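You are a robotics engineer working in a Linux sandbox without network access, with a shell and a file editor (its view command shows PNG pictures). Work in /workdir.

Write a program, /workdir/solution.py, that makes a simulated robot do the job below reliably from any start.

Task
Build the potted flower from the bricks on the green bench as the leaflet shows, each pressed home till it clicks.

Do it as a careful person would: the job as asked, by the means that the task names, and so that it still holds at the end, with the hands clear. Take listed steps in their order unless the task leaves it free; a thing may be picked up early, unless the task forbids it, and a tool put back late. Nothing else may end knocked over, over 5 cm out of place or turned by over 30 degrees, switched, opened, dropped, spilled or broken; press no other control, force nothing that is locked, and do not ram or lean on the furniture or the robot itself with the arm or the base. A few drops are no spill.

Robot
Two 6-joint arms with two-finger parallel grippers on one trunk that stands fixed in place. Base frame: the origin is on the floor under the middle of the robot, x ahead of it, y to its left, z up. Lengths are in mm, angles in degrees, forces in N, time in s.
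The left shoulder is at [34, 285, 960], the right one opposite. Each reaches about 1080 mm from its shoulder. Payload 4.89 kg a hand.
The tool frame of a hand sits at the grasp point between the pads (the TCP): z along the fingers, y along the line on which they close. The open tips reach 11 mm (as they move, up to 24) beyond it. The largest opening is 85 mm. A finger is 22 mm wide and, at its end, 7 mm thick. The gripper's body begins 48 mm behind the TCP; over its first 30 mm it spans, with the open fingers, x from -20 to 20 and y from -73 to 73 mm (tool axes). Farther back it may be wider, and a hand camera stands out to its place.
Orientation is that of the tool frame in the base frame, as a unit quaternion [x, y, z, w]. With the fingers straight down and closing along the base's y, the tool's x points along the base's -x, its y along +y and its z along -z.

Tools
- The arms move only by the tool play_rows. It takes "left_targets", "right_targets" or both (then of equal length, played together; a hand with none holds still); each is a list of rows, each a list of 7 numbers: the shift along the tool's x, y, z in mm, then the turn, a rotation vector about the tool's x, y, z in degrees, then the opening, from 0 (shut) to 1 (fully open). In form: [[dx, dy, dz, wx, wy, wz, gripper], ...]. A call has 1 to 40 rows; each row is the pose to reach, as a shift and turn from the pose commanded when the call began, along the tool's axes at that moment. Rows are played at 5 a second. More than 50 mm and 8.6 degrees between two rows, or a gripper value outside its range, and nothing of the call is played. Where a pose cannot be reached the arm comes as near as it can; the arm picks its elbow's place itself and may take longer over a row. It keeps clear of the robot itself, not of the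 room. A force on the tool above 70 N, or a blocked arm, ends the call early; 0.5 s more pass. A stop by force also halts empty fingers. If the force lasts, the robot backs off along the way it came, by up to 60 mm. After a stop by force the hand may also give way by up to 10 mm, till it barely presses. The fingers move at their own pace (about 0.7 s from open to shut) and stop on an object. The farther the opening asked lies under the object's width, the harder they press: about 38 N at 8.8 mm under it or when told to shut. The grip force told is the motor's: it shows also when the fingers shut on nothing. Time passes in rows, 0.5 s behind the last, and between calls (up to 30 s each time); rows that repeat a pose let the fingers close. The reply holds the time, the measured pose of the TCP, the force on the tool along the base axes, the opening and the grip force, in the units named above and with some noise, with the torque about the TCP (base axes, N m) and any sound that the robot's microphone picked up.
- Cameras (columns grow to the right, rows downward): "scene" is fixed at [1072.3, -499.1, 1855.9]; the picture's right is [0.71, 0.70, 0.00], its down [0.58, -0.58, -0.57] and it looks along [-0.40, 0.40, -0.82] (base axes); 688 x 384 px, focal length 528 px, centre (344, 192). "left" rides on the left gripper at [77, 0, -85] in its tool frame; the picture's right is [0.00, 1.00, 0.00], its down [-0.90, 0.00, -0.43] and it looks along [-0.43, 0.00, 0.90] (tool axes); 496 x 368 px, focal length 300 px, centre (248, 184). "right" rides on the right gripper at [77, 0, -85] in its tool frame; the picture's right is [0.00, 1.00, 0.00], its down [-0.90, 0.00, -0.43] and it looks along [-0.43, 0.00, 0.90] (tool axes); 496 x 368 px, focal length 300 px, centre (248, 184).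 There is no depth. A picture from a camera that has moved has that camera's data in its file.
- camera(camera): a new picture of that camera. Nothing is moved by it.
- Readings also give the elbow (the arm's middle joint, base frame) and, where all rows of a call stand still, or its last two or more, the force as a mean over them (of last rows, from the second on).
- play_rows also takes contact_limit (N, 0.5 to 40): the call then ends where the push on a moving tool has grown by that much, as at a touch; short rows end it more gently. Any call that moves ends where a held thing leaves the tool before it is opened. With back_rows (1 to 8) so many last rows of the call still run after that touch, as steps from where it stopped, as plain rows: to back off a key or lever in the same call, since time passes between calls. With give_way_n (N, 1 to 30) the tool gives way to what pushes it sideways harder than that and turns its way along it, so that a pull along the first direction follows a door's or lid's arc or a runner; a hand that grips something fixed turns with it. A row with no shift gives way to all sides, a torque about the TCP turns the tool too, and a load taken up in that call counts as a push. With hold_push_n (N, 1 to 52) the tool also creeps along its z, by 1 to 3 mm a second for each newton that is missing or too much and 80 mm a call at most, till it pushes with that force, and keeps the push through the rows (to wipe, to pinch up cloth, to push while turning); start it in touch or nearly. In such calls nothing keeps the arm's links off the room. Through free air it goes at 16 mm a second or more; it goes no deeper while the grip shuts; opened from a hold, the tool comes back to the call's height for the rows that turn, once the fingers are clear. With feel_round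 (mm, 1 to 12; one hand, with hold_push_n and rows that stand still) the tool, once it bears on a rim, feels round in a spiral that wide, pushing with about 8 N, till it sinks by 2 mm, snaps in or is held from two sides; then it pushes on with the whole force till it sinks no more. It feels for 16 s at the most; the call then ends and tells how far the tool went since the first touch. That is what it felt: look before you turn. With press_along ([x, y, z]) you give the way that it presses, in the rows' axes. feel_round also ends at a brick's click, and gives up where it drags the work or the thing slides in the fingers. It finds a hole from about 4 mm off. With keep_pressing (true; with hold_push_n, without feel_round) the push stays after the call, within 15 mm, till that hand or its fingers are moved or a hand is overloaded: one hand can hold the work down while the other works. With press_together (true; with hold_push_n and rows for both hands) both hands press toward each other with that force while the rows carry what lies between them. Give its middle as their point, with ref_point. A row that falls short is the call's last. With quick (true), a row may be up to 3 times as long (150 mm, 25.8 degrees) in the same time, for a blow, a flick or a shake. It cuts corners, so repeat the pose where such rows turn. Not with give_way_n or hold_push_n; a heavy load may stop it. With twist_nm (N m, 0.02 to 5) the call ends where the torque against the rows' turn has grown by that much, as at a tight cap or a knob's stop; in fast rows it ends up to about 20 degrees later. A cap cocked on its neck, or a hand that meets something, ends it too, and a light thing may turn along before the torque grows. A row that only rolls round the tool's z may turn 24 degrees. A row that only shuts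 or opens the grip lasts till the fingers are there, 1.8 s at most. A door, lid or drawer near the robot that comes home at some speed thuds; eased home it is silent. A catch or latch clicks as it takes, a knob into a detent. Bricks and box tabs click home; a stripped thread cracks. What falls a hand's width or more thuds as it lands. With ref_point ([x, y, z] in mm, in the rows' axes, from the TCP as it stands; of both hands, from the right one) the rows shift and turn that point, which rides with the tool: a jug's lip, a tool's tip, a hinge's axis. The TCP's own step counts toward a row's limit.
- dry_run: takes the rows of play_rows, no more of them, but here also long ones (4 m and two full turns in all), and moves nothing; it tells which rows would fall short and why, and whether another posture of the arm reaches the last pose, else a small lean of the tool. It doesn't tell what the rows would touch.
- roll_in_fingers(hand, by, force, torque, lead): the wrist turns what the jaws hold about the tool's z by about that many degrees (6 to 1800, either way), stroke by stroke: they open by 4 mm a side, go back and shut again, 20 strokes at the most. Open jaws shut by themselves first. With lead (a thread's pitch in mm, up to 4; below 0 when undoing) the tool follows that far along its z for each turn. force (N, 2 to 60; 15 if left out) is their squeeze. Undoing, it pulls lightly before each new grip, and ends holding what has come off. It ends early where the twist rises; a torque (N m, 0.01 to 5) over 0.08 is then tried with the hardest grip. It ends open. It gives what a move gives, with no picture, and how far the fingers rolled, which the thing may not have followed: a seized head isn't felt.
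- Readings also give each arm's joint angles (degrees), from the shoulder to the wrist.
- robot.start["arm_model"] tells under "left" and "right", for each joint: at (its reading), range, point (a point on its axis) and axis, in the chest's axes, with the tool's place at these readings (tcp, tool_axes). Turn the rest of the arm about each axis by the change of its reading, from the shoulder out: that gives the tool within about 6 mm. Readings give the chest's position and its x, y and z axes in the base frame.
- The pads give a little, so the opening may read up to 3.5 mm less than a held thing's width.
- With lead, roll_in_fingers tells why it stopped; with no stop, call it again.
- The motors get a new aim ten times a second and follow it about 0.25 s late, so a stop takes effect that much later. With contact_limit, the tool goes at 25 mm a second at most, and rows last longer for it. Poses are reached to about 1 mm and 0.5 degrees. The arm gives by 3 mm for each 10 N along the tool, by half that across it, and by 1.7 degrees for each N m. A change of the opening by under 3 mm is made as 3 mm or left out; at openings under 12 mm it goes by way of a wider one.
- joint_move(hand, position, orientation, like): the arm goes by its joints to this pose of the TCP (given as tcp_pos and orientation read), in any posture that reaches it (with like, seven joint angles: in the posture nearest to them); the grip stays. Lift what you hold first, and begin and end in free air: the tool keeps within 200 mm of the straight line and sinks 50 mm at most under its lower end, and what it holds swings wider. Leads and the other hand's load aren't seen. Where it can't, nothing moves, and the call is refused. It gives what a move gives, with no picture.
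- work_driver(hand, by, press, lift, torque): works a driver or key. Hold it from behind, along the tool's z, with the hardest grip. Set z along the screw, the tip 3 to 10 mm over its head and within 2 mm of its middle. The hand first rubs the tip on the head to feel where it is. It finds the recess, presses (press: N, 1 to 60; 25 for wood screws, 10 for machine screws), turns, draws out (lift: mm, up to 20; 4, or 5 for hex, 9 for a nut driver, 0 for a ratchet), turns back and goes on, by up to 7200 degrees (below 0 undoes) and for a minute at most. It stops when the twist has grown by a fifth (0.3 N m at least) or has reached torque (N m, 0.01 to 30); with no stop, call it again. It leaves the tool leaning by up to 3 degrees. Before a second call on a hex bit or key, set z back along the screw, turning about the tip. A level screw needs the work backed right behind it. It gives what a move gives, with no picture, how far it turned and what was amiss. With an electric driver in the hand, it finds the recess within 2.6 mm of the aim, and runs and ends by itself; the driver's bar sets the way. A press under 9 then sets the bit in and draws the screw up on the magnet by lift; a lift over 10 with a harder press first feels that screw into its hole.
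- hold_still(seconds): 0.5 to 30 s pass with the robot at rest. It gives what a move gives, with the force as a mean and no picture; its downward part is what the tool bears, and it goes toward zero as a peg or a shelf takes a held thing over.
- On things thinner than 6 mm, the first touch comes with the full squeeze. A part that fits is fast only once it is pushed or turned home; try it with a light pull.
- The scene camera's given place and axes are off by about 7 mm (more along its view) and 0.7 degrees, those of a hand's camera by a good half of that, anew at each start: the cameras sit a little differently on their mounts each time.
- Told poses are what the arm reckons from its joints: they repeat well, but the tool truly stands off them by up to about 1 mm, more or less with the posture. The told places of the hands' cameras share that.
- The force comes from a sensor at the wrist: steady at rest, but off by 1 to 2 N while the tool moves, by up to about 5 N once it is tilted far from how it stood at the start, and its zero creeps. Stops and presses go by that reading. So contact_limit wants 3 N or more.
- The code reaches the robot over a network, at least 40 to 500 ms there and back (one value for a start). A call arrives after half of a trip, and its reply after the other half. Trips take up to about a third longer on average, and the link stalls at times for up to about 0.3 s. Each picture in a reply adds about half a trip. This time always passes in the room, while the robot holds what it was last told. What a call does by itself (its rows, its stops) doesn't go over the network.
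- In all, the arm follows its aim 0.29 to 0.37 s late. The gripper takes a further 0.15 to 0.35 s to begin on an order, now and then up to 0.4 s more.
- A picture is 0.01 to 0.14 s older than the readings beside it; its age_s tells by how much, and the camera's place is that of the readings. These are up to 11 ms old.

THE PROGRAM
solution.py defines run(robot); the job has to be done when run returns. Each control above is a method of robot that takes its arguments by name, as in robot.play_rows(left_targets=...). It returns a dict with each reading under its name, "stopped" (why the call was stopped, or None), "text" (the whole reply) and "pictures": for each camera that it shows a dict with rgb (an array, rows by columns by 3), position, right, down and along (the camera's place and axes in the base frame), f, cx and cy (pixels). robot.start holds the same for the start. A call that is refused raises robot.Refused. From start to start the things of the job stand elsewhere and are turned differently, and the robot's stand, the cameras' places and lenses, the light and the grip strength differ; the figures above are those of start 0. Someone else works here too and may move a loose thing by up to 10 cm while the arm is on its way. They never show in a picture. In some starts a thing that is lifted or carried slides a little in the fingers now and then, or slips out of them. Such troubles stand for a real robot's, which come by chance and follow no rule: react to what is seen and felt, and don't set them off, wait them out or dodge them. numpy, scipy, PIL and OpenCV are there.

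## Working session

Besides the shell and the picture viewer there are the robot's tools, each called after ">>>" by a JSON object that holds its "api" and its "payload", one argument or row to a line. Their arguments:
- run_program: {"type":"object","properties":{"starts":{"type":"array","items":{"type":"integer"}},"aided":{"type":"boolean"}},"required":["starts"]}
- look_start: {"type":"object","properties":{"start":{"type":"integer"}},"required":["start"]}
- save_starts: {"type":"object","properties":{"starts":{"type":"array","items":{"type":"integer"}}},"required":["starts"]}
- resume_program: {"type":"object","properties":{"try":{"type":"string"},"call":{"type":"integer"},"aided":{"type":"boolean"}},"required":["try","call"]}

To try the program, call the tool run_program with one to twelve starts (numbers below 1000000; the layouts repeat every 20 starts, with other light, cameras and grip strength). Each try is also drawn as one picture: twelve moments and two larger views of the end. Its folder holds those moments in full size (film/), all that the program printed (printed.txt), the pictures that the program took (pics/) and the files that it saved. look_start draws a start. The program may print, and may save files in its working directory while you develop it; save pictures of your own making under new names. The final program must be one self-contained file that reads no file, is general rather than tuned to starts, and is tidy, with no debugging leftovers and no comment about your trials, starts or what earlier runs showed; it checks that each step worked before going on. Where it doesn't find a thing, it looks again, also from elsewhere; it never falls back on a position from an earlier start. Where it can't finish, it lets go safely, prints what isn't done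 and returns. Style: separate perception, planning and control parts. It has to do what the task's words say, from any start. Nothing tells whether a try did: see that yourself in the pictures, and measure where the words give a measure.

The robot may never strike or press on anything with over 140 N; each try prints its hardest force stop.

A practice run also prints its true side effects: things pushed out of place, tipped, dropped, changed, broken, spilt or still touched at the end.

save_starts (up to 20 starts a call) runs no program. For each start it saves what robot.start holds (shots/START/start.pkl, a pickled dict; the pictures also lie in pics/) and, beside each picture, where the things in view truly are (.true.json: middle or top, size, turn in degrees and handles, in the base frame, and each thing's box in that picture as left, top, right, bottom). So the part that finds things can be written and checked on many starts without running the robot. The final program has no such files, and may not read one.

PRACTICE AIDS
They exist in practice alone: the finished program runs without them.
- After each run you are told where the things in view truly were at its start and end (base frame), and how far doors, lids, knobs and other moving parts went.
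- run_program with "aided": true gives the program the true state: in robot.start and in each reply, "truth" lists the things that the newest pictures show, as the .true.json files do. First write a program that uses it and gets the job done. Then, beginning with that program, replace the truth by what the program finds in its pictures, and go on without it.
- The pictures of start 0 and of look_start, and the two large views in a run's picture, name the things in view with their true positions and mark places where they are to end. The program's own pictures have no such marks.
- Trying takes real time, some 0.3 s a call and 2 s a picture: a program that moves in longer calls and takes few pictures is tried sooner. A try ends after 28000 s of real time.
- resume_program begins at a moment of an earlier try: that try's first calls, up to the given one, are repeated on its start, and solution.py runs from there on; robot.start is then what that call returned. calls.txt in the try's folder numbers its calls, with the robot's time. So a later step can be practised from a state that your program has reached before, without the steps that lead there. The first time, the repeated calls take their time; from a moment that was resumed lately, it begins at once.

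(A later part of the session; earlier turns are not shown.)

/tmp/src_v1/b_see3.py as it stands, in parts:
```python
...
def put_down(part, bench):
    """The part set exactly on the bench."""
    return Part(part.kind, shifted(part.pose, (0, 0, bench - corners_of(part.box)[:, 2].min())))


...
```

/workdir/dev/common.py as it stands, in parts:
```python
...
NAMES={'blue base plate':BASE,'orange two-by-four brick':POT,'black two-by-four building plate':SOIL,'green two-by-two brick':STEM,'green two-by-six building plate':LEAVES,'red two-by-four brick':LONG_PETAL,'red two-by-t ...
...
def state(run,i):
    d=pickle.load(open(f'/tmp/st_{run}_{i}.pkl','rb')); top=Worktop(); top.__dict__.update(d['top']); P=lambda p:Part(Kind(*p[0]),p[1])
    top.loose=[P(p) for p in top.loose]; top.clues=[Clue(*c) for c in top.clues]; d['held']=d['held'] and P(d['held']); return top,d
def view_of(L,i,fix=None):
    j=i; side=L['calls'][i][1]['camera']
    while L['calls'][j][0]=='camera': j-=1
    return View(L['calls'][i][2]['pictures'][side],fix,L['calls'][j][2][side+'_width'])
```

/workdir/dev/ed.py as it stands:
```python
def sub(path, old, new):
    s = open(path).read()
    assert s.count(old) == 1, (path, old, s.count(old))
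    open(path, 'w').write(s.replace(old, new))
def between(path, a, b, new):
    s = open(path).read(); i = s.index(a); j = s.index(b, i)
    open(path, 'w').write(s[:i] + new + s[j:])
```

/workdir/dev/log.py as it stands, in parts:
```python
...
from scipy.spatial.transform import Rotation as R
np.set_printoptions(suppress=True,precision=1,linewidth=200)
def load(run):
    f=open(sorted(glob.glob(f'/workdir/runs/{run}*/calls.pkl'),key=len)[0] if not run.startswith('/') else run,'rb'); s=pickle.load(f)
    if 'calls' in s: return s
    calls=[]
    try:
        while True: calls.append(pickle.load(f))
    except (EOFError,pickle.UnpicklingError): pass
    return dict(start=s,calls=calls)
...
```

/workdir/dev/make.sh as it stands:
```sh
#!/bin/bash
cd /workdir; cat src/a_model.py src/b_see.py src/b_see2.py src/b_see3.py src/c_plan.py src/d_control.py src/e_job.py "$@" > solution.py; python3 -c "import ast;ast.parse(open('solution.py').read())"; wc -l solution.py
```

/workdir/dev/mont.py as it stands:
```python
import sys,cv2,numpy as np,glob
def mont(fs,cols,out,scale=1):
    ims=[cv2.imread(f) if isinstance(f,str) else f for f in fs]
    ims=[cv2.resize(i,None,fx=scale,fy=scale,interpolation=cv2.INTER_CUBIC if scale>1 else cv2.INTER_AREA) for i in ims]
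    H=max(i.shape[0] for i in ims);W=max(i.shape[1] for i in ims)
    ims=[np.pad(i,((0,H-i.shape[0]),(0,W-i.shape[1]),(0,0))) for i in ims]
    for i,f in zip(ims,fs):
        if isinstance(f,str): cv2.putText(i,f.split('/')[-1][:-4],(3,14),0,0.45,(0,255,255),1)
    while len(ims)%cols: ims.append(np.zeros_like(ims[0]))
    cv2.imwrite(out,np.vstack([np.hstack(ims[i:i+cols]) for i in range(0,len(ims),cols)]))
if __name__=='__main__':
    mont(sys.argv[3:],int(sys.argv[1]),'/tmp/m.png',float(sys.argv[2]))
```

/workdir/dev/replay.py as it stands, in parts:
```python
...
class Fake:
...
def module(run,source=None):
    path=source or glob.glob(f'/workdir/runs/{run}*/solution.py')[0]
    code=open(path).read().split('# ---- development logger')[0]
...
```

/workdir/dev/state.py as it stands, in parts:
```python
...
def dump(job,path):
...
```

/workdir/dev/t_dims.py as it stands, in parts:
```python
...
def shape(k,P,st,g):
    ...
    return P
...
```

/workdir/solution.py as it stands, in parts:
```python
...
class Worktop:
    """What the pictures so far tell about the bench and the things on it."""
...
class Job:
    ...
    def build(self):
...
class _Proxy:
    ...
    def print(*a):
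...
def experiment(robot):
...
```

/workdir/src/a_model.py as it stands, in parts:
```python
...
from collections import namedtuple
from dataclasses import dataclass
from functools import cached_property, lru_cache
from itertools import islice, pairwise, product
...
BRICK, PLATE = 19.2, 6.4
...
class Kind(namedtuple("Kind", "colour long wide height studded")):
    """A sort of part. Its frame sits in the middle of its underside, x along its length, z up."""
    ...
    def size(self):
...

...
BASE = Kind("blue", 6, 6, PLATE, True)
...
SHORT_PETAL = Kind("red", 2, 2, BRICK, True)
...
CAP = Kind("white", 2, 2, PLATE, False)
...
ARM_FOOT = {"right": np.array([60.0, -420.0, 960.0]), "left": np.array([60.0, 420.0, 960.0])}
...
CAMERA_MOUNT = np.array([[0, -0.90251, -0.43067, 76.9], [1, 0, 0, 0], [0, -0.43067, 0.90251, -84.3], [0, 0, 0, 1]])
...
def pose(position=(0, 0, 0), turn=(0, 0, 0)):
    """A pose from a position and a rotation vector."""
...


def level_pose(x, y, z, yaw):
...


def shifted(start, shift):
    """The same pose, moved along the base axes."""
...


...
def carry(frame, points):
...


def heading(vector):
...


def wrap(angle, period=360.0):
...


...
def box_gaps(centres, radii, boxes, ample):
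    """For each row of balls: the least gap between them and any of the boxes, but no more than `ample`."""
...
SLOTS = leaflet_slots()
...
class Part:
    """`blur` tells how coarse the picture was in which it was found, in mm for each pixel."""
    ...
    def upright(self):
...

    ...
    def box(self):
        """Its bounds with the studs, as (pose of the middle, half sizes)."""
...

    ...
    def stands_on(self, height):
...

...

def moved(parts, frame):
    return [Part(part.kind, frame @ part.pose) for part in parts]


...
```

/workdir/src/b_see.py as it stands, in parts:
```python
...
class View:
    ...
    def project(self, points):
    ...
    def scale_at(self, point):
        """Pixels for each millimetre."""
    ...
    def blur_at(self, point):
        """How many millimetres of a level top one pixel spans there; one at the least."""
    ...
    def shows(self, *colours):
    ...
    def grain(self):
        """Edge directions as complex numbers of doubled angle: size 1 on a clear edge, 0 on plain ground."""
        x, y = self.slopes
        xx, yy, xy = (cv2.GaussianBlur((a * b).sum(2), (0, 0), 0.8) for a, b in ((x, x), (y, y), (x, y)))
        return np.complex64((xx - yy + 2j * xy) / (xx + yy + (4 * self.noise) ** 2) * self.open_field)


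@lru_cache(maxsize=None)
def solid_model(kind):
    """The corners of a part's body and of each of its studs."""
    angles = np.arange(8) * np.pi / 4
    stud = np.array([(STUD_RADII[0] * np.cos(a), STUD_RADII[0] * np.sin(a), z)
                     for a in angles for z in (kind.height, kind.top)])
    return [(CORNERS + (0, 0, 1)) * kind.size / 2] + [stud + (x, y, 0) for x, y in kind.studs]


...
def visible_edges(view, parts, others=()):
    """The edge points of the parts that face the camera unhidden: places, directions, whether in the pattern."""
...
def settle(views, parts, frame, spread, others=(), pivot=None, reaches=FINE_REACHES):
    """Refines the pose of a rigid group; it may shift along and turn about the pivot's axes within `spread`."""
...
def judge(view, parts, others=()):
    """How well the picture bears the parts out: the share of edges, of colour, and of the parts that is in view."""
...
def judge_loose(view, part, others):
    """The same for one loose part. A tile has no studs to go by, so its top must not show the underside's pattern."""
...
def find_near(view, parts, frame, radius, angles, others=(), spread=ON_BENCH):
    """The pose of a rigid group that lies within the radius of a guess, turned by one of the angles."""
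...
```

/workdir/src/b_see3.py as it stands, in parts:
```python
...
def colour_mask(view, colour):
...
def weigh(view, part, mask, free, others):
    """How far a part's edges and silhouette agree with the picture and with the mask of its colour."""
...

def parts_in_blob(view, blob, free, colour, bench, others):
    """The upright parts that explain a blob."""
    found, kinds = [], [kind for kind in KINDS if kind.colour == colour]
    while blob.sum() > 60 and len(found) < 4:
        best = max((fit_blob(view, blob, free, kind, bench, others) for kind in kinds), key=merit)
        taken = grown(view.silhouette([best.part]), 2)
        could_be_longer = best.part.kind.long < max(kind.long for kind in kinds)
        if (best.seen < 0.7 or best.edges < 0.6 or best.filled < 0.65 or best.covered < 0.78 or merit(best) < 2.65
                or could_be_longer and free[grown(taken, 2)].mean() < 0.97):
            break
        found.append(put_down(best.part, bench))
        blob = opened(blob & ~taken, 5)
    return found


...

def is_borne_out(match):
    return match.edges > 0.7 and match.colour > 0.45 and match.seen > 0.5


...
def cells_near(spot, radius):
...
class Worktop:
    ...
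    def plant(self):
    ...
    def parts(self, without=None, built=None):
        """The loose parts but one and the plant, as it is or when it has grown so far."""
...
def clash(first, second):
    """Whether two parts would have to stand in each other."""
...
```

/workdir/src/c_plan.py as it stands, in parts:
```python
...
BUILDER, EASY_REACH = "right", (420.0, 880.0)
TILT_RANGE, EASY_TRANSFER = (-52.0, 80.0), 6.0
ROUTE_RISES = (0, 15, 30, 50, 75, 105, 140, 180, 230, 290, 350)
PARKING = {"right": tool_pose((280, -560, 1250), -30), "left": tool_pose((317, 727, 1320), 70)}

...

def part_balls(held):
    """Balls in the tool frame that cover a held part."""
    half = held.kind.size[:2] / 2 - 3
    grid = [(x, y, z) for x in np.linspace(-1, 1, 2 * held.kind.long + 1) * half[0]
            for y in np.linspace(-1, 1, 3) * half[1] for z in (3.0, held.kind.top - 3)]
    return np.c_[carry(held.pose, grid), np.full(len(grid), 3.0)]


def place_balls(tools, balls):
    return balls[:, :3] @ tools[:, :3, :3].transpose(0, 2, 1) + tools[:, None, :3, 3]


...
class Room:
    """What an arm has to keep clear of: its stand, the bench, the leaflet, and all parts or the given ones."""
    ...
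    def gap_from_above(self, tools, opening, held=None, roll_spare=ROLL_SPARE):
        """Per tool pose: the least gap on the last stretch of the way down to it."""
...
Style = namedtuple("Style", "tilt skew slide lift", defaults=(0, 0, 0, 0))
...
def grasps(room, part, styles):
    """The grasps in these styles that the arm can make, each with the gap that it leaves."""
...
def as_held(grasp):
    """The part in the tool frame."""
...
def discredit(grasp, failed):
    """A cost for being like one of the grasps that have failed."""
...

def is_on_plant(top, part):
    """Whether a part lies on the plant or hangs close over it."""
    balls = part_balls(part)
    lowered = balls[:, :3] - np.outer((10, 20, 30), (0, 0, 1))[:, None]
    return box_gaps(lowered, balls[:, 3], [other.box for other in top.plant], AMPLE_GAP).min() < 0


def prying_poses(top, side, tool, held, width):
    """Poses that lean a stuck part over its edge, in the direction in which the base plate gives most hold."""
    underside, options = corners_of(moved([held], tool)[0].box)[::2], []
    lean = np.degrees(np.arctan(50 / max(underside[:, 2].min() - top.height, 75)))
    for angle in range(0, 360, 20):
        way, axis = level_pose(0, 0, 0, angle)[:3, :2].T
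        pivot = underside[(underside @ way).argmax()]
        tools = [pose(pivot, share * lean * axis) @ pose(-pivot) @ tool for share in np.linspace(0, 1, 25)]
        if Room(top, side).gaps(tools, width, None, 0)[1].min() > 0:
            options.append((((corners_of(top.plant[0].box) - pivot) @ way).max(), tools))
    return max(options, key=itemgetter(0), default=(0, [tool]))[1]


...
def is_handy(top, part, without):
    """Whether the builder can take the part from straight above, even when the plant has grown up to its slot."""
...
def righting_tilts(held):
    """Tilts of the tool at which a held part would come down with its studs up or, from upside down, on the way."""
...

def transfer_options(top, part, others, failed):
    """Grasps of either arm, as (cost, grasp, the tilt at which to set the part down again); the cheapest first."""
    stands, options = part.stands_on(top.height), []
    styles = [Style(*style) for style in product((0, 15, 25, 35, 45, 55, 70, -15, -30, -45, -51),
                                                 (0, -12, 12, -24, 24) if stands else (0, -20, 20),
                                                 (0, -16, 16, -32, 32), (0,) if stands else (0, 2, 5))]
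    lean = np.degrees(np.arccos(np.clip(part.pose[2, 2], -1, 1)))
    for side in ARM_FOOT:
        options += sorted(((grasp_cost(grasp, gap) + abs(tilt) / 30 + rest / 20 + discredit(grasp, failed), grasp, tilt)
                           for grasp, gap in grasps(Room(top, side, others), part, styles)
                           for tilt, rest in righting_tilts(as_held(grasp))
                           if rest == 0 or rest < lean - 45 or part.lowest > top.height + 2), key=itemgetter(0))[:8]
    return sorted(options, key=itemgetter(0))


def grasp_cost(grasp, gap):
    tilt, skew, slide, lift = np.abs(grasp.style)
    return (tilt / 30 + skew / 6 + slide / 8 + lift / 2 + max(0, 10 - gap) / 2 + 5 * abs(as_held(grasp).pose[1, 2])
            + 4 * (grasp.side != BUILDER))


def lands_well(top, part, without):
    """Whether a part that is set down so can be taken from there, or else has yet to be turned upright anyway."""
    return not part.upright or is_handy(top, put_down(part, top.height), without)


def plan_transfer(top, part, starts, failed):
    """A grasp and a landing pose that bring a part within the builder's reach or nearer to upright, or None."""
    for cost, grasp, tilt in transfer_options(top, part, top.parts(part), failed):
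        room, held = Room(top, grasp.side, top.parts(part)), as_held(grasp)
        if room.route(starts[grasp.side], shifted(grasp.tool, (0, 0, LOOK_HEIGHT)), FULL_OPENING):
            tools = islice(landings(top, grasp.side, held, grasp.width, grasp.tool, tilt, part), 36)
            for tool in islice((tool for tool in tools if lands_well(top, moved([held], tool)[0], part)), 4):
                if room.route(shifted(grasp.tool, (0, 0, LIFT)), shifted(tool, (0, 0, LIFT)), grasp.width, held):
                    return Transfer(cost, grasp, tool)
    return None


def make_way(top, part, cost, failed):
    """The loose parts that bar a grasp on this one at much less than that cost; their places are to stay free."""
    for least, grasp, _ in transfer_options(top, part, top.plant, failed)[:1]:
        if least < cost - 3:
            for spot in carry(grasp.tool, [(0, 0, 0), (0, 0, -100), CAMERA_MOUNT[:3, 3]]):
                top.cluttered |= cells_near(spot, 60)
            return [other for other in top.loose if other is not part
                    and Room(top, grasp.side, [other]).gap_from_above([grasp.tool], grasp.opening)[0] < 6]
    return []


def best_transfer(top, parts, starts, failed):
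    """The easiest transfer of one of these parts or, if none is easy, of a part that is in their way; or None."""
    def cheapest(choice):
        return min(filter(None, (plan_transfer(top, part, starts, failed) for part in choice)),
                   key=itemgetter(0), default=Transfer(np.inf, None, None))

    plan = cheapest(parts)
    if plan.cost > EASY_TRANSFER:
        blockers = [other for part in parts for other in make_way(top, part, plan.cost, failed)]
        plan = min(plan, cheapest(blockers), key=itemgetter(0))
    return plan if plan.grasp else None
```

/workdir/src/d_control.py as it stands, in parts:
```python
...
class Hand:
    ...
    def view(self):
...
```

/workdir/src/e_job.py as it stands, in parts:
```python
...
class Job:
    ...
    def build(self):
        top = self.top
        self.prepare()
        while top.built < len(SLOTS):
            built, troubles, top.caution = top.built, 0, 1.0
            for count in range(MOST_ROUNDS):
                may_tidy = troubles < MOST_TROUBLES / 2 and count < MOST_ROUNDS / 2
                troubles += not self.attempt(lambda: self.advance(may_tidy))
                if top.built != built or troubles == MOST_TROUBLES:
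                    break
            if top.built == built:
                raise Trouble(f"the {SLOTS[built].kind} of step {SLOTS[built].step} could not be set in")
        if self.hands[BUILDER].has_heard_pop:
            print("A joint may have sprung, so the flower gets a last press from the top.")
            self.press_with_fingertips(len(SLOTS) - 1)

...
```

View /tmp/m1.png

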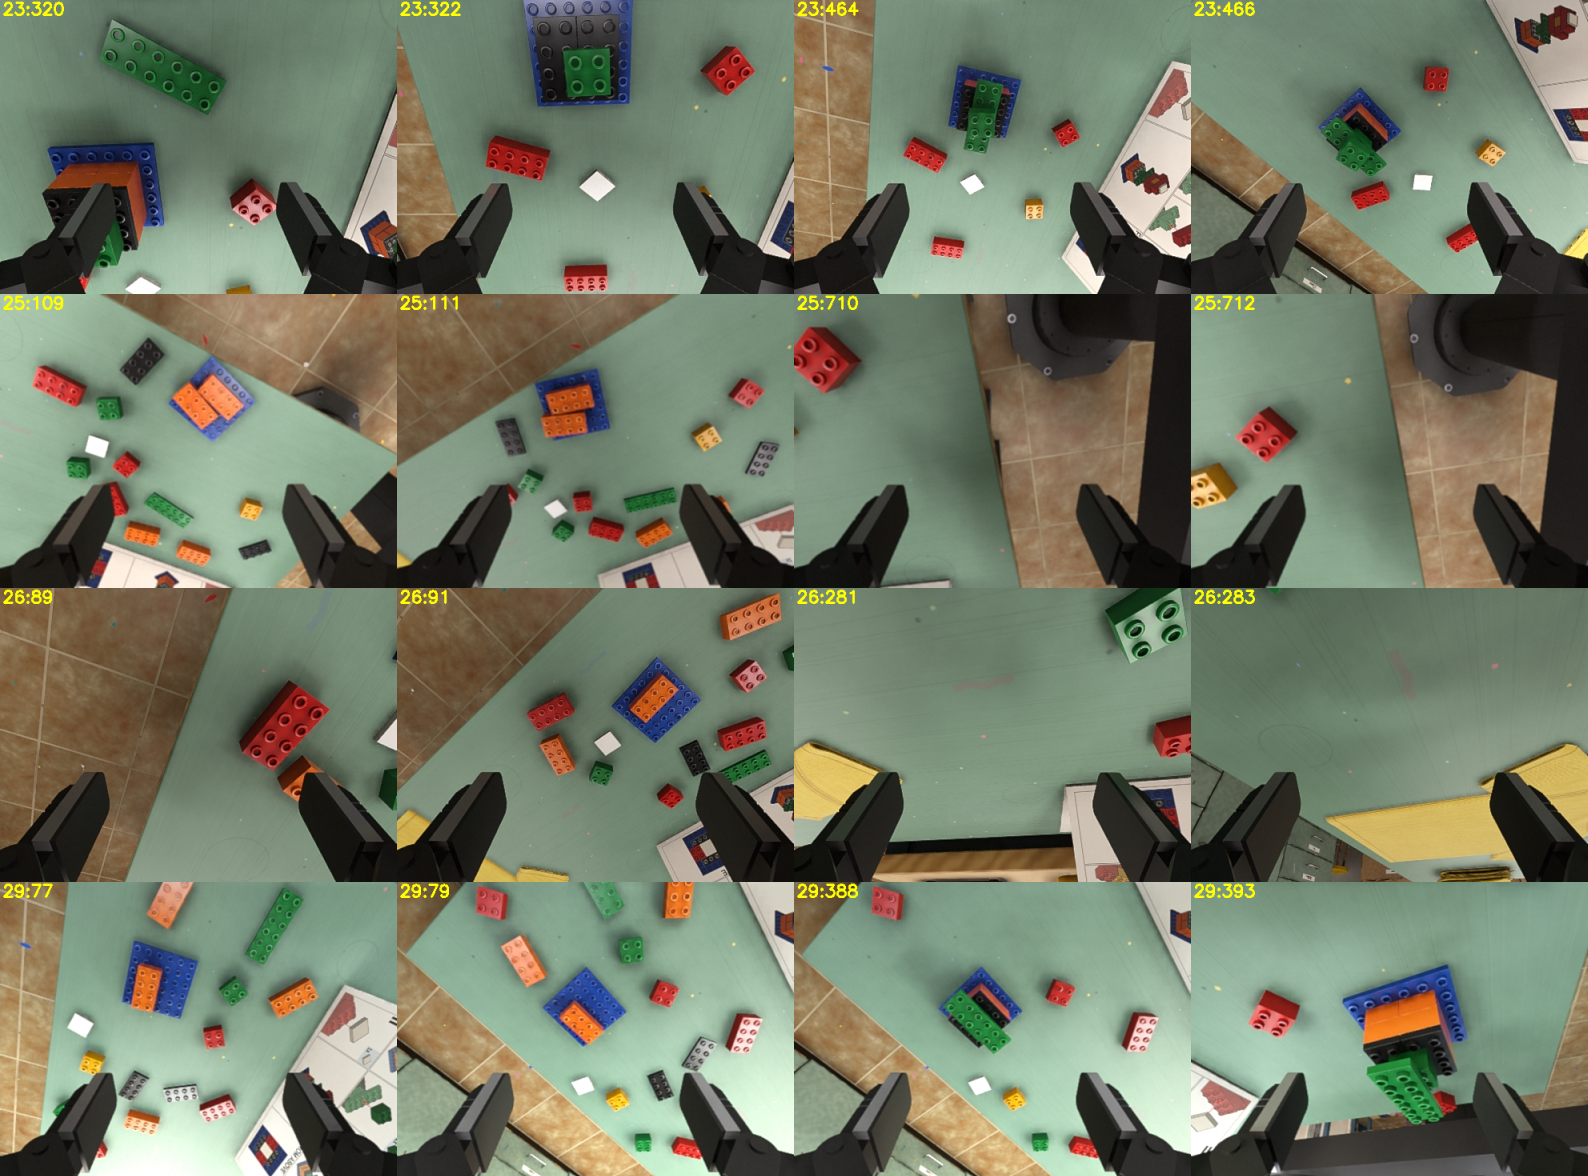

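```bash
cd /workdir && cat > dev/looks.py <<'E'
"""looks.py RUN... : replays runs with their own source and records the worktop before each take_in -> /tmp/looks_RUN.pkl"""
import sys,os; sys.path.insert(0,'/workdir/dev')
from replay import *
P=lambda p:(tuple(p.kind),p.pose,p.blur)
for run in sys.argv[1:]:
    L=load(run); m=module(run,f'/workdir/runs/{run}/solution.py'); m.print=lambda *a:None
    f=Fake(L); code=open(f'/workdir/runs/{run}/solution.py').read(); out=[]
    if 'deliberate drops' in code:
        m._run=lambda r:None; exec(code.split('# ---- development logger: deliberate drops')[1],m.__dict__); m.experiment(f)
    job=m.Job(f); old=m.Worktop.follow_loose
    def hook(t,view,free,held):
        if job.early_pictures is None:
            out.append(dict(i=f.i-1,base=t.base,built=t.built,height=t.height,leaflet=t.leaflet,margin=t.leaflet_margin,fresh=t.plant_is_fresh,loose=[P(p) for p in t.loose],held=[P(p) for p in held],fix=job.hand.camera_fix,side=job.hand.side))
        return old(t,view,free,held)
    m.Worktop.follow_loose=hook
    try: job.build()
    except Diverged as e: print(run,e)
    except Exception as e: print(run,e)
    pickle.dump(out,open(f'/tmp/looks_{run}.pkl','wb')); print(run,len(out),flush=True)
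E
export OMP_NUM_THREADS=1; (nohup python3 dev/looks.py 020_start23 020_start29 020_start30 > /tmp/a.txt 2>&1 &) ; (nohup python3 dev/looks.py 020_start26 020_start25 020_start22 > /tmp/b.txt 2>&1 &) ; python3 - <<'E'
import sys; sys.path.insert(0,'/workdir/dev')
from log import load
L=load('020_start23'); r=L['calls'][322][2]
for t in r['truth']: print(t)
E
```

```text
{'name': 'blue base plate', 'centre': [474.0, -33.0, 745.0], 'size': [96.0, 96.0, 11.0], 'yaw': -88.0, 'tilt': 0, 'foot_top_z': [740.0, 751.0]}
{'name': 'orange two-by-four brick', 'centre': [474.0, -17.0, 758.0], 'size': [64.0, 32.0, 23.0], 'yaw': 2.0, 'tilt': 0, 'foot_top_z': [746.0, 770.0]}
{'name': 'orange two-by-four brick', 'centre': [475.0, -49.0, 758.0], 'size': [64.0, 32.0, 23.0], 'yaw': -178.0, 'tilt': 0, 'foot_top_z': [746.0, 770.0]}
{'name': 'orange two-by-four brick', 'centre': [490.0, -33.0, 777.0], 'size': [64.0, 32.0, 23.0], 'yaw': 92.0, 'tilt': 0, 'foot_top_z': [766.0, 789.0]}
{'name': 'orange two-by-four brick', 'centre': [458.0, -34.0, 777.0], 'size': [64.0, 32.0, 23.0], 'yaw': -88.0, 'tilt': 0, 'foot_top_z': [766.0, 789.0]}
{'name': 'black two-by-four building plate', 'centre': [474.0, -17.0, 790.0], 'size': [64.0, 32.0, 11.0], 'yaw': -178.0, 'tilt': 0, 'foot_top_z': [785.0, 795.0]}
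{'name': 'black two-by-four building plate', 'centre': [475.0, -49.0, 790.0], 'size': [64.0, 32.0, 11.0], 'yaw': -178.0, 'tilt': 0, 'foot_top_z': [785.0, 796.0]}
{'name': 'green two-by-two brick', 'centre': [270.0, -1.0, 752.0], 'size': [32.0, 32.0, 23.0], 'yaw': -93.0, 'tilt': 0, 'foot_top_z': [740.0, 763.0]}
{'name': 'green two-by-six building plate', 'centre': [361.0, 27.0, 745.0], 'size': [96.0, 32.0, 11.0], 'yaw': 62.0, 'tilt': 0, 'foot_top_z': [740.0, 751.0]}
{'name': 'green two-by-two brick', 'centre': [480.0, -26.0, 807.0], 'size': [32.0, 32.0, 23.0], 'yaw': 3.0, 'tilt': 0, 'foot_top_z': [795.0, 819.0]}
{'name': 'red two-by-four brick', 'centre': [583.0, -106.0, 752.0], 'size': [64.0, 32.0, 23.0], 'yaw': 72.0, 'tilt': 0, 'foot_top_z': [740.0, 763.0]}
{'name': 'yellow two-by-two brick', 'centre': [648.0, 108.0, 752.0], 'size': [32.0, 32.0, 23.0], 'yaw': 17.0, 'tilt': 0, 'foot_top_z': [740.0, 763.0]}
{'name': 'red two-by-two brick', 'centre': [255.0, 60.0, 752.0], 'size': [32.0, 32.0, 23.0], 'yaw': -46.0, 'tilt': 0, 'foot_top_z': [740.0, 763.0]}
{'name': 'red two-by-two brick', 'centre': [487.0, 108.0, 752.0], 'size': [32.0, 32.0, 23.0], 'yaw': 138.0, 'tilt': 0, 'foot_top_z': [740.0, 763.0]}
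{'name': 'red two-by-four brick', 'centre': [788.0, -33.0, 752.0], 'size': [64.0, 32.0, 23.0], 'yaw': -88.0, 'tilt': 0, 'foot_top_z': [740.0, 763.0]}
{'name': 'white two-by-two building tile', 'centre': [625.0, -17.0, 743.0], 'size': [32.0, 32.0, 6.0], 'yaw': 136.0, 'tilt': 0, 'foot_top_z': [740.0, 746.0]}
```

```bash
cd /workdir && python3 - <<'E'
import sys; sys.path.insert(0,'dev')
from ed import sub,between
sub('src/a_model.py','from dataclasses import dataclass\n','from copy import copy\nfrom dataclasses import dataclass\n')
sub('src/b_see.py','''        return np.complex64((xx - yy + 2j * xy) / (xx + yy + (4 * self.noise) ** 2) * self.open_field)
''','''        return np.complex64((xx - yy + 2j * xy) / (xx + yy + (4 * self.noise) ** 2) * self.open_field)

    def beyond(self, parts):
        """The same view, blind along the edges that these parts account for."""
        points, directions, _ = visible_edges(self, parts)
        strokes = self.project(points[:, None] + directions[:, None] * [[-1.2], [1.2]]) - 0.5
        lines = cv2.polylines(np.zeros(self.rgb.shape[:2], np.uint8), np.int32(strokes * 8), False, 1, 2, shift=3)
        grain, rest = self.grain, copy(self)
        rest.open_field, rest.grain = self.open_field & (lines == 0), grain * (lines == 0)
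        return rest
''')
sub('src/b_see3.py','''def is_borne_out(match):''','''def perched(view, kind, plant):
    """The ways for a part to stand upright on one of the plant's top layers, each with how well it shows."""
    rest, group, base = view.beyond(plant), [Part(kind, np.eye(4))], plant[0].pose
    for level in sorted({round(part.pose[2, 3] + part.kind.top) for part in plant})[-3:]:
        frame = find_near(rest, group, shifted(base, (0, 0, level - 0.5 - base[2, 3])), 45,
                          np.arange(0, kind.symmetry, 7.5))
        part = Part(kind, settle([view], group, frame, (3, 3, 1.5, 3, 3, 3), plant))
        if is_on(part, plant, 6) and not any(clash(part, other) for other in plant):
            yield part, judge_loose(rest, part, plant)


def is_on(part, others, within):
    """Whether a part would meet one of the others if it sank by so much."""
    balls = part_balls(part)
    lowered = balls[:, :3] - np.outer(np.linspace(within / 3, within, 3), (0, 0, 1))[:, None]
    return box_gaps(lowered, balls[:, 3], [other.box for other in others], 1.0).min() < 0


def is_borne_out(match):''')
E
cat > dev/t_perch.py <<'E'
import sys; sys.path.insert(0,'/workdir/dev')
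from common import *
from log import load
def truth_on_plant(r,plant):
    out=[]
    for t in r.get('truth',[]):
        if t['name'] in NAMES:
            k=NAMES[t['name']]; c=np.array(t['centre'])
            if np.hypot(*(c-plant[0].pose[:3,3])[:2])<70 and not any(p.kind==k and np.linalg.norm(p.box[0][:3,3]-c)<4 for p in plant): out.append((k,t))
    return out
def top_of(d):
    top=Worktop(); top.base,top.built,top.height,top.leaflet,top.leaflet_margin,top.plant_is_fresh=d['base'],d['built'],d['height'],d['leaflet'],d['margin'],d['fresh']
    top.loose=[Part(Kind(*k),p,b) for k,p,b in d['loose']]; return top
if __name__=='__main__':
  for run in sys.argv[2:]:
    L=load(run); n=0; last=None
    for d in pickle.load(open(f'/tmp/looks_{run}.pkl','rb')):
        if d['held'] or not d['fresh'] or d['side']!='right' or d['built']==15: continue
        top=top_of(d); i=d['i']; on=truth_on_plant(L['calls'][i][2],top.plant)
        if bool(on)!=(sys.argv[1]=='pos'): continue
        if on:
            key=(on[0][0],top.built); n=n+1 if key==last else 0; last=key
            if n>9: continue
        v=view_of(L,i,d['fix']); kinds=[on[0][0]] if on else {SLOTS[top.built].kind,SLOTS[max(0,top.built-1)].kind}
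        for k in kinds:
            t=time.time(); res=list(perched(v,k,top.plant)); t=time.time()-t
            s=f"{run[-2:]}:{i} b{top.built} {k} sc{v.scale_at(top.base[:3,3]+(0,0,50)):.1f} {t:.1f}s"
            if on: s+=f" tilt{on[0][1]['tilt']}"
            for p,m in res:
                s+=f' | {np.round(m[:3],2)}'
                if on: s+=f" err{(p.box[0][:3,3]-on[0][1]['centre']).round()} {wrap(heading(p.pose[:3,0])-on[0][1]['yaw'],k.symmetry):.0f}"
            if on or any(m.edges>0.45 and m.colour>0.5 for p,m in res): print(s,flush=True)
E
sleep 200; cat /tmp/a.txt /tmp/b.txt
```

```text
(no output)
```

```bash
cd /workdir && cat /tmp/a.txt /tmp/b.txt; python3 dev/log.py 020_start26 918 936; cat > /tmp/t4.py <<'E'
import sys; sys.path.insert(0,'/workdir/dev')
from common import *
from log import load
L=load('020_start26'); top,d=state('020_start26',920)
for i in (920,922,924,926,928,930,932):
    if L['calls'][i][0]!='camera': continue
    v=view_of(L,i,d['fix']); t=[t for t in L['calls'][i][2]['truth'] if t['name']=='red two-by-two brick' and t['centre'][0]>900]
    if not t: print(i,'not in view'); continue
    t=t[0]; fr=level_pose(*t['centre'][:2],top.height,t['yaw']); k=SHORT_PETAL
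    fr=find_near(v,[Part(k,np.eye(4))],fr,6,np.arange(0,90,7.5)); p=Part(k,fr); q=Part(k,fr@pose((0,0,k.top),(180,0,0)))
    q2=Part(k,find_near(v,[Part(k,np.eye(4))],q.pose,4,(0,)))
    print(i,t['tilt'],round(v.blur_at(p.middle),2),np.round(judge(v,[p]),2),np.round(judge(v,[q]),2),np.round(judge(v,[q2]),2),np.round(weigh(v,p,colour_mask(v,'red'),v.open_field,[])[1:],2))
E
python3 /tmp/t4.py
```

```text
020_start26 the red 2x2 brick of step 9 could not be set in
020_start26 209
918 t2041 hold r n1 g0 {'seconds': 1.0} p[744.6 -77.6 936.6] (9, 0) F[-1.5  0.8 -0.7] w0.0  
919 t2044 play r n13 g85  p[ 749.5  -30.  1019. ] (-60, 0) F[-1.4 -0.3 -0.9] w85.1  
920 camera right
921 t2051 play r n14 g44  p[917.3 -15.6 823.6] (21, -15) F[-0.6  0.1  0.6] w44.0  
922 camera right
923 t2054 hold r n1 g0 {'seconds': 1.0} p[917.3 -15.6 823.7] (21, -15) F[-1.2  0.3  0.8] w44.0  
924 t2056 play r n5 g44  p[917.3 -16.3 854. ] (21, -15) F[-0.3  0.6 -0.3] w44.5  
925 t2060 play r n15 g85  p[ 825.2  -29.8 1019.7] (-63, 0) F[-1.2  0.6 -1. ] w85.1  
926 camera right
927 t2066 play r n13 g50  p[915.8 -15.7 824. ] (8, -15) F[-1.2  0.2  0. ] w50.4  
928 camera right
929 t2069 hold r n1 g0 {'seconds': 1.0} p[915.7 -15.6 824.1] (8, -15) F[-1.   0.4  0. ] w50.4  
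930 t2071 play r n5 g50  p[915.8 -15.9 853.5] (8, -15) F[-0.6  0.1 -0.7] w50.4  
931 t2074 play r n13 g85  p[ 824.9  -29.4 1019.2] (-63, 0) F[-0.7  0.  -0.8] w85.1  
932 camera right
933 t2081 play r n15 g50  p[917.7 -18.  824.9] (-147, 15) F[-0.7  0.1  0.2] w50.4  
934 camera right
935 t2084 hold r n1 g0 {'seconds': 1.0} p[917.6 -18.  824.8] (-147, 15) F[-0.7  0.1  0.3] w50.4  
920 180 1.58 [0.7 0.9 1.  0.3] [0.6 0.8 1.  0.7] [1.  0.9 1.  1. ] [0.7 0.9 1.  1. ]
922 180 1.0 [0.5 1.  1.  0.3] [0.6 0.8 1.  0.6] [1. 1. 1. 1.] [0.5 1.  1.  1. ]
926 180 1.33 [0.7 0.7 1.  0.4] [0.7 0.9 1.  0.7] [0.9 0.8 1.  1. ] [0.7 0.9 1.  1. ]
928 180 1.0 [0.5 1.  1.  0.3] [0.4 0.8 1.  0.4] [1.  0.8 1.  1. ] [0.5 1.  1.  1. ]
932 180 1.33 [0.7 0.8 1.  0.4] [0.7 0.9 1.  0.7] [0.9 0.9 1.  1. ] [0.7 0.9 1.  1. ]
```

```bash
cd /workdir && cat > dev/t_over.py <<'E'
import sys; sys.path.insert(0,'/workdir/dev')
from common import *
from log import load
rows=[]
for run in sys.argv[1:]:
    L=load(run); looks=pickle.load(open(f'/tmp/looks_{run}.pkl','rb'))
    for d in looks[::4]:
        if d['side']!='right' or d['held']: continue
        i=d['i']; v=view_of(L,i,d['fix'])
        for t in L['calls'][i][2]['truth']:
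            if t['name'] in NAMES and NAMES[t['name']] not in (BASE,CAP) and t['tilt'] in (0,180) and abs(t['foot_top_z'][0]-740)<2:
                k=NAMES[t['name']]; g=[Part(k,np.eye(4))]; fr=level_pose(*t['centre'][:2],d['height'],t['yaw'])
                if judge(v,[Part(k,fr)]).seen<0.7: continue
                p=Part(k,find_near(v,g,fr,4,(0,))); m=judge(v,[p])
                if m.edges<0.6: continue
                q=Part(k,find_near(v,g,p.pose@pose((0,0,k.top),(180,0,0)),4,(0,))); n=judge(v,[q])
                rows.append((t['tilt'],n.edges-m.edges,m.pattern,n.pattern,v.blur_at(p.middle)))
                if t['tilt'] or n.edges-m.edges>-0.05: print(run[-2:],i,k,t['tilt'],round(v.blur_at(p.middle),1),np.round(m,2),np.round(n,2),flush=True)
r=np.array(rows); print(len(r)); u=r[r[:,0]==0]; print(np.percentile(u[:,1],[50,90,99,100]),np.percentile(u[:,2],[0,1,10,50]))
E
export OMP_NUM_THREADS=1; cat /tmp/a.txt /tmp/b.txt; timeout 500 python3 dev/t_over.py 020_start26 020_start23
```

```text
020_start26 the red 2x2 brick of step 9 could not be set in
020_start26 209
26 405 green 2x2 brick 0 2.1 [0.7 1.  1.  0.6] [0.7 0.8 1.  0.5]Traceback (most recent call last):
  File "/workdir/dev/t_over.py", line 6, in <module>
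    L=load(run); looks=pickle.load(open(f'/tmp/looks_{run}.pkl','rb'))
                                   ~~~~^^^^^^^^^^^^^^^^^^^^^^^^^^^^^^
FileNotFoundError: [Errno 2] No such file or directory: '/tmp/looks_020_start23.pkl'
```

```bash
cd /workdir && python3 - <<'E'
import sys; sys.path.insert(0,'dev')
from ed import sub,between
sub('src/b_see3.py','''def parts_in_blob(view, blob, free, colour, bench, others):
    """The upright parts that explain a blob."""''','''def either_way_up(view, part, others):
    """The part as it was fitted or, if its studs hardly show and its underside shows better, turned over."""
    match = judge(view, [part], others)
    if part.kind.studded and match.pattern < 0.65:
        guess = part.pose @ pose((0, 0, part.kind.top), (180, 0, 0))
        other = Part(part.kind, find_near(view, [Part(part.kind, np.eye(4))], guess, 4, (0,), others, view.spread))
        if judge(view, [other], others).edges > match.edges + 0.1:
            return other
    return part


def parts_in_blob(view, blob, free, colour, bench, others):
    """The parts, lying flat on the bench, that explain a blob."""''')
sub('src/b_see3.py','found.append(put_down(best.part, bench))','found.append(put_down(either_way_up(view, best.part, others), bench))')

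# planning
between('src/c_plan.py','def transfer_options(','def grasp_cost(','''def transfer_styles(stands):
    return [Style(*style) for style in product(TRANSFER_TILTS, (0, -12, 12, -24, 24) if stands else (0, -20, 20),
                                               (0, -16, 16, -32, 32), (0,) if stands else (0, 2, 5))]


def lean_of(part):
    return np.degrees(np.arccos(np.clip(part.pose[2, 2], -1, 1)))


def transfer_options(top, part, others, failed):
    """Grasps of either arm, as (cost, grasp, the tilt at which to set the part down again); the cheapest first."""
    styles, lean, options = transfer_styles(part.stands_on(top.height)), lean_of(part), []
    is_raised = part.lowest > top.height + 2
    for side in ARM_FOOT:
        ways = [(grasp_cost(grasp, gap) + abs(tilt) / 30 + rest / 20 + discredit(grasp, failed)
                 + 8 * (rest > max(0, lean - 45) and not is_raised), grasp, tilt)
                for grasp, gap in grasps(Room(top, side, others), part, styles)
                for tilt, rest in righting_tilts(as_held(grasp)) if rest < lean + 10 or is_raised]
        options += sorted(ways, key=itemgetter(0))[:8]
    return sorted(options, key=itemgetter(0))


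''')
between('src/c_plan.py','def lands_well(','def plan_transfer(','''def lands_well(top, part, without):
    """Whether the builder can take a part that is set down so or, if it is a brick on its side, turn it upright."""
    part = put_down(part, top.height)
    if part.upright:
        return is_handy(top, part, without)
    ways = grasps(Room(top, BUILDER, top.parts(without)), part, [Style(tilt) for tilt in TRANSFER_TILTS])
    return part.kind.height != BRICK or any(rest == 0 for grasp, gap in ways if gap > 6
                                            for _, rest in righting_tilts(as_held(grasp)))


''')
between('src/c_plan.py','def make_way(','def best_transfer(','''def make_way(top, part, cost, failed):
    """The loose parts that bar a grasp on this one at much less than that cost; their places are to stay free."""
    for least, grasp, _ in transfer_options(top, part, top.plant, failed)[:1]:
        if least < cost - 3:
            blockers = [other for other in top.loose if other is not part
                        and Room(top, grasp.side, [other]).gap_from_above([grasp.tool], grasp.opening)[0] < 6]
            hand = carry(grasp.tool, [(0, 0, 0), (0, 0, -100), CAMERA_MOUNT[:3, 3]])
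            for spot in [*hand, *(other.middle for other in blockers)]:
                top.cluttered |= cells_near(spot, 60)
            return blockers
    return []


''')
sub('src/c_plan.py','TILT_RANGE, EASY_TRANSFER = (-52.0, 80.0), 6.0\n','TILT_RANGE, EASY_TRANSFER = (-52.0, 80.0), 6.0\nTRANSFER_TILTS = (0, 15, 25, 35, 45, 55, 70, -15, -30, -45, -51)\n')
sub('src/e_job.py','built, troubles, top.caution = top.built, 0, 1.0','built, troubles, top.caution, top.cluttered[:] = top.built, 0, 1.0, False')
E
cat dev/ed.py; cat dev/t_plan.py | head -30; cat /tmp/a.txt /tmp/b.txt
```

```text
def sub(path, old, new):
    s = open(path).read()
    assert s.count(old) == 1, (path, old, s.count(old))
    open(path, 'w').write(s.replace(old, new))
def between(path, a, b, new):
    s = open(path).read(); i = s.index(a); j = s.index(b, i)
    open(path, 'w').write(s[:i] + new + s[j:])
exec(open('/workdir/dev/common.py').read())
from layouts import things
LF=json.load(open('/workdir/dev/leaf2.json'))
def world(s):
    top=Worktop();P=parts_of(things(s));top.base=[p for p in P if p.kind==BASE][0].pose;top.loose=[p for p in P if p.kind!=BASE]
    l=LF[str(s)];top.leaflet=level_pose(l[0],l[1],740,l[2]);top.leaflet_margin=8
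    top.note_bench(View(pickle.load(open(f'/workdir/shots/{s}/start.pkl','rb'))['pictures']['scene']))
    return top
if __name__=='__main__':
  for s in map(int,sys.argv[1:]) if sys.argv[1:] else range(20):
    top=world(s);t=time.time();orient_base(top);o=''
    for k in range(12):
        r=best_transfer(top,[p for p in top.loose if not is_handy(top,p,p)],PARKING,[])
        if r is None: break
        c,g,tool=r;q=moved([as_held(g)],tool)[0];p=g.part
        o+=f' [{str(p.kind)[:-6]} {p.middle[:2].round()} {c:.1f}{g.side[0]} {tuple(g.style)[:3]} -> {q.middle[:2].round()}]';top.loose.remove(p);top.loose.append(put_down(q,740))
    o+=''.join(f' [NONE {p.kind} {p.middle.round()}]' for p in top.loose if not is_handy(top,p,p))
    cs=[]
    for n,sl in enumerate(SLOTS):
        op=[x for p in top.loose if p.kind==sl.kind for x in direct_grasps(top,p,n,top.parts(p))]
        if op: c,g=min(op,key=lambda x:x[0]);top.loose.remove(g.part);cs.append(round(c))
        else: cs.append(None if any(p.kind==sl.kind for p in top.loose) else '-')
        top.built+=1
    print(s,round(time.time()-t),o,''.join(map(str,cs)),flush=True)
020_start26 the red 2x2 brick of step 9 could not be set in
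020_start26 209
```

```bash
cd /workdir && python3 - <<'E'
import sys; sys.path.insert(0,'dev')
from ed import sub,between
between('src/c_plan.py','def part_balls(held):','def place_balls(','')
between('src/c_plan.py','def is_on_plant(top, part):','def prying_poses(','''def is_on_plant(top, part):
    """Whether a part lies on the plant or hangs close over it."""
    return is_over(part, top.plant, 30)


''')
between('src/b_see3.py','def is_on(part, others, within):','def is_borne_out(','')
sub('src/b_see3.py','is_on(part, plant, 6)','is_over(part, plant, 6)')
sub('src/a_model.py','def moved(parts, frame):','''def part_balls(part):
    """Balls that cover a part's top and underside."""
    half = part.kind.size[:2] / 2 - 3
    grid = [(x, y, z) for x in np.linspace(-1, 1, 2 * part.kind.long + 1) * half[0]
            for y in np.linspace(-1, 1, 3) * half[1] for z in (3.0, part.kind.top - 3)]
    return np.c_[carry(part.pose, grid), np.full(len(grid), 3.0)]


def is_over(part, others, within):
    """Whether a part would meet one of the others if it sank by so much."""
    balls = part_balls(part)
    lowered = balls[:, :3] - np.outer(np.linspace(within / 3, within, 3), (0, 0, 1))[:, None]
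    return box_gaps(lowered, balls[:, 3], [other.box for other in others], 1.0).min() < 0


def moved(parts, frame):''')
E
sleep 240; cat /tmp/a.txt /tmp/b.txt; ps aux | grep looks.py | head
```

```text
020_start23 the green 2x2 brick of step 7 could not be set in
020_start23 229
020_start26 the red 2x2 brick of step 9 could not be set in
020_start26 209
agent    11116  0.0  0.0   4324  2640 ?        S    07:08   0:00 grep looks.py
```

```bash
cd /workdir && export OMP_NUM_THREADS=1; timeout 550 python3 dev/t_perch.py pos 020_start23 020_start26; cat /tmp/a.txt /tmp/b.txt
```

```text
23:228 b4 black 2x4 plate sc1.8 0.7s tilt0 | [1.  1.  0.6] err[-0.  1. -1.] 0
23:232 b4 black 2x4 plate sc0.8 0.4s tilt0 | [0.9 1.  0.4] err[ 1.  1. -0.] 0
23:236 b4 black 2x4 plate sc0.9 0.4s tilt0 | [0.9 1.  0.5] err[ 1.  1. -0.] 0
23:238 b4 black 2x4 plate sc1.6 0.6s tilt0 | [0.9 1.  0.6] err[0. 1. 0.] 0
23:241 b4 black 2x4 plate sc1.4 0.5s tilt0 | [0.9 1.  0.6] err[ 1.  1. -0.] 0
23:244 b4 black 2x4 plate sc1.4 0.5s tilt0 | [0.6 1.  0.9] err[ -7. -29. -39.] -0 | [0.9 1.  0.7] err[ 0.  1. -1.] 0
23:246 b4 black 2x4 plate sc1.7 0.5s tilt0 | [0.9 1.  0.8] err[ 1.  1. -0.] 0
23:320 b6 green 2x2 brick sc1.5 0.5s tilt0 | [0.9 1.  0.3] err[ 1.  1. -1.] -0
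23:322 b6 green 2x2 brick sc1.6 0.8s tilt0 | [1.  1.  0.6] err[ 1.  1. -0.] 0
23:324 b6 green 2x2 brick sc0.9 0.5s tilt0 | [0.9 1.  0.4] err[-0.  2. -1.] 0
23:326 b6 green 2x2 brick sc1.0 0.7s tilt0 | [0.8 0.8 0.5] err[-0.  1. -1.] 1
23:330 b6 green 2x2 brick sc0.9 0.7s tilt0 | [0.7 1.  0.5] err[ 0.  1. -1.] 0
23:334 b6 green 2x2 brick sc0.8 0.4s tilt0 | [0.7 1.  0.6] err[ 1.  2. -1.] -0
23:338 b6 green 2x2 brick sc1.0 0.5s tilt0 | [0.9 1.  0.3] err[ 0.  1. -0.] 0
23:347 b6 green 2x2 brick sc0.9 0.6s tilt0 | [0.8 1.  0.6] err[ 0.  1. -1.] -0
23:373 b6 green 2x2 brick sc1.6 0.8s tilt0 | [1.  1.  0.5] err[ 0.  1. -0.] -0
23:375 b6 green 2x2 brick sc0.8 0.6s tilt0 | [0.7 0.9 0.6] err[ 2.  2. -1.] 0
23:464 b8 green 2x2 brick sc0.9 0.7s tilt0 | [0.9 1.  0.5] err[ 0.  1. -1.] 1
23:466 b8 green 2x2 brick sc0.9 0.5s tilt0 | [0.8 1.  0.7] err[ 0.  1. -1.] 0
23:468 b8 green 2x2 brick sc1.6 0.4s tilt0 | [0.9 1.  0.6] err[0. 0. 0.] 0
23:470 b8 green 2x2 brick sc0.9 0.4s tilt0 | [0.9 0.9 0.4] err[ 0.  1. -1.] 1
23:472 b8 green 2x2 brick sc0.9 0.4s tilt0 | [0.8 1.  0.6] err[ 1.  1. -1.] 0
23:476 b8 green 2x2 brick sc0.9 0.6s tilt0 | [0.8 1.  0.7] err[ 1.  1. -1.] -0
23:478 b8 green 2x2 brick sc1.3 0.4s tilt0 | [0.9 1.  0.6] err[ 0.  1. -0.] 0
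23:480 b8 green 2x2 brick sc0.9 0.4s tilt0 | [0.8 0.9 0.7] err[-0.  1. -1.] -0
23:482 b8 green 2x2 brick sc0.9 0.3s tilt0 | [0.9 1.  0.7] err[ 0.  1. -1.] 0
23:484 b8 green 2x2 brick sc1.2 0.4s tilt0 | [0.9 1.  0.7] err[ 0.  1. -1.] 0
26:91 b0 orange 2x4 brick sc0.9 0.3s tilt0 | [0.9 0.6 0.6] err[ 0. -1. -0.] -1
26:93 b0 orange 2x4 brick sc0.8 0.4s tilt0 | [0.7 0.8 0.2] err[ 1.  0. -1.] -0
26:95 b0 orange 2x4 brick sc0.9 0.4s tilt0 | [0.8 0.7 0.5] err[ 0.  1. -1.] -1
26:97 b0 orange 2x4 brick sc1.0 0.4s tilt0 | [0.9 0.6 0.6] err[ 1.  0. -0.] -0
26:101 b0 orange 2x4 brick sc0.9 0.4s tilt0 | [0.8 0.6 0.7] err[-2. -1. -0.] -1
26:128 b0 orange 2x4 brick sc2.0 0.4s tilt0 | [1.  0.5 0.7] err[0. 0. 0.] -1
26:132 b0 orange 2x4 brick sc2.5 0.2s tilt0 | [1.  0.7 0.7] err[0. 0. 0.] -1
26:136 b0 orange 2x4 brick sc0.9 0.2s tilt0 | [0.9 0.7 0.6] err[-1.  1. -0.] -0
26:138 b0 orange 2x4 brick sc0.9 0.2s tilt0 | [0.9 0.6 0.6] err[-0. -1. -0.] -1
26:140 b0 orange 2x4 brick sc1.0 0.2s tilt0 | [0.9 0.3 0.6] err[ 1. -0. -0.] -1
26:289 b4 black 2x4 plate sc0.9 0.5s tilt0 | [0.9 1.  0.4] err[-1. -1. -1.] -1
26:295 b4 black 2x4 plate sc1.0 0.4s tilt0 | [0.9 1.  0.3] err[-1. -1. -1.] -1
26:299 b4 black 2x4 plate sc0.9 0.5s tilt0 | [0.6 1.  0.9] err[ -8. -29. -39.] -0 | [0.8 1.  0.7] err[-2. -0. -0.] -1
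26:303 b4 black 2x4 plate sc1.4 0.6s tilt0 | [0.6 1.  0.9] err[-15. -27. -39.] -1 | [0.9 0.9 0.8] err[-2. -0. -0.] -1
26:305 b4 black 2x4 plate sc1.0 0.5s tilt0 | [0.8 0.9 0.6] err[ 1. -0. -1.] -1
26:307 b4 black 2x4 plate sc1.8 0.5s tilt0 | [0.9 1.  0.6] err[-1. -0. -0.] -1
26:347 b4 black 2x4 plate sc0.9 0.4s tilt0 | [0.9 1.  0.4] err[-2. -1. -1.] -0
26:353 b4 black 2x4 plate sc1.0 0.4s tilt0 | [0.9 1.  0.4] err[ 1. -2. -0.] 0
26:357 b4 black 2x4 plate sc0.9 0.6s tilt0 | [0.8 1.  0.4] err[-1. -2. -1.] 0
26:359 b4 black 2x4 plate sc1.3 1.1s tilt0 | [0.9 1.  0.5] err[-0. -1. -1.] 0
26:699 b5 black 2x4 plate sc2.1 1.2s tilt0 | [0.4 1.  0.6] err[ 16. -19.   9.] 89
26:755 b6 green 2x2 brick sc1.7 0.8s tilt1 | [0.9 1.  0.7] err[ 0.  1. -0.] -0
020_start23 the green 2x2 brick of step 7 could not be set in
020_start23 229
020_start26 the red 2x2 brick of step 9 could not be set in
020_start26 209
```

```bash
cd /workdir && export OMP_NUM_THREADS=1; sed -i 's/precision=1,linewidth/precision=2,linewidth/' dev/log.py; timeout 570 python3 dev/t_perch.py neg 020_start23 020_start26; cat /tmp/a.txt /tmp/b.txt
```

```text
020_start23 the green 2x2 brick of step 7 could not be set in
020_start23 229
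020_start26 the red 2x2 brick of step 9 could not be set in
020_start26 209
```

```bash
cd /workdir && export OMP_NUM_THREADS=1; ps aux | grep looks.py | head -3; sed -i 's/if on or any(m.edges>0.45 and m.colour>0.5 for p,m in res)/if on or any(m.edges>0.3 for p,m in res)/' dev/t_perch.py; time timeout 400 python3 dev/t_perch.py neg 020_start26 | cut -c1-120 | tail -40
```

```text
agent    11178  0.0  0.0   4324  2624 ?        S    07:09   0:00 grep looks.py
26:799 b8 green 2x2 brick sc0.9 0.6s | [0.36 1.   0.23]
26:932 b12 red 2x2 brick sc1.0 0.7s | [0.36 0.56 0.39]
26:957 b12 red 2x2 brick sc1.0 0.8s | [0.33 0.47 0.41]
26:964 b12 red 2x2 brick sc0.9 0.7s | [0.36 0.48 0.96]
26:982 b12 red 2x2 brick sc0.9 0.4s | [0.39 0.44 0.96]
26:996 b12 red 2x2 brick sc0.9 0.4s | [0.39 0.46 0.96]
real	0m30.:00s
user	0m16.334s
sys	0m0.466s
```

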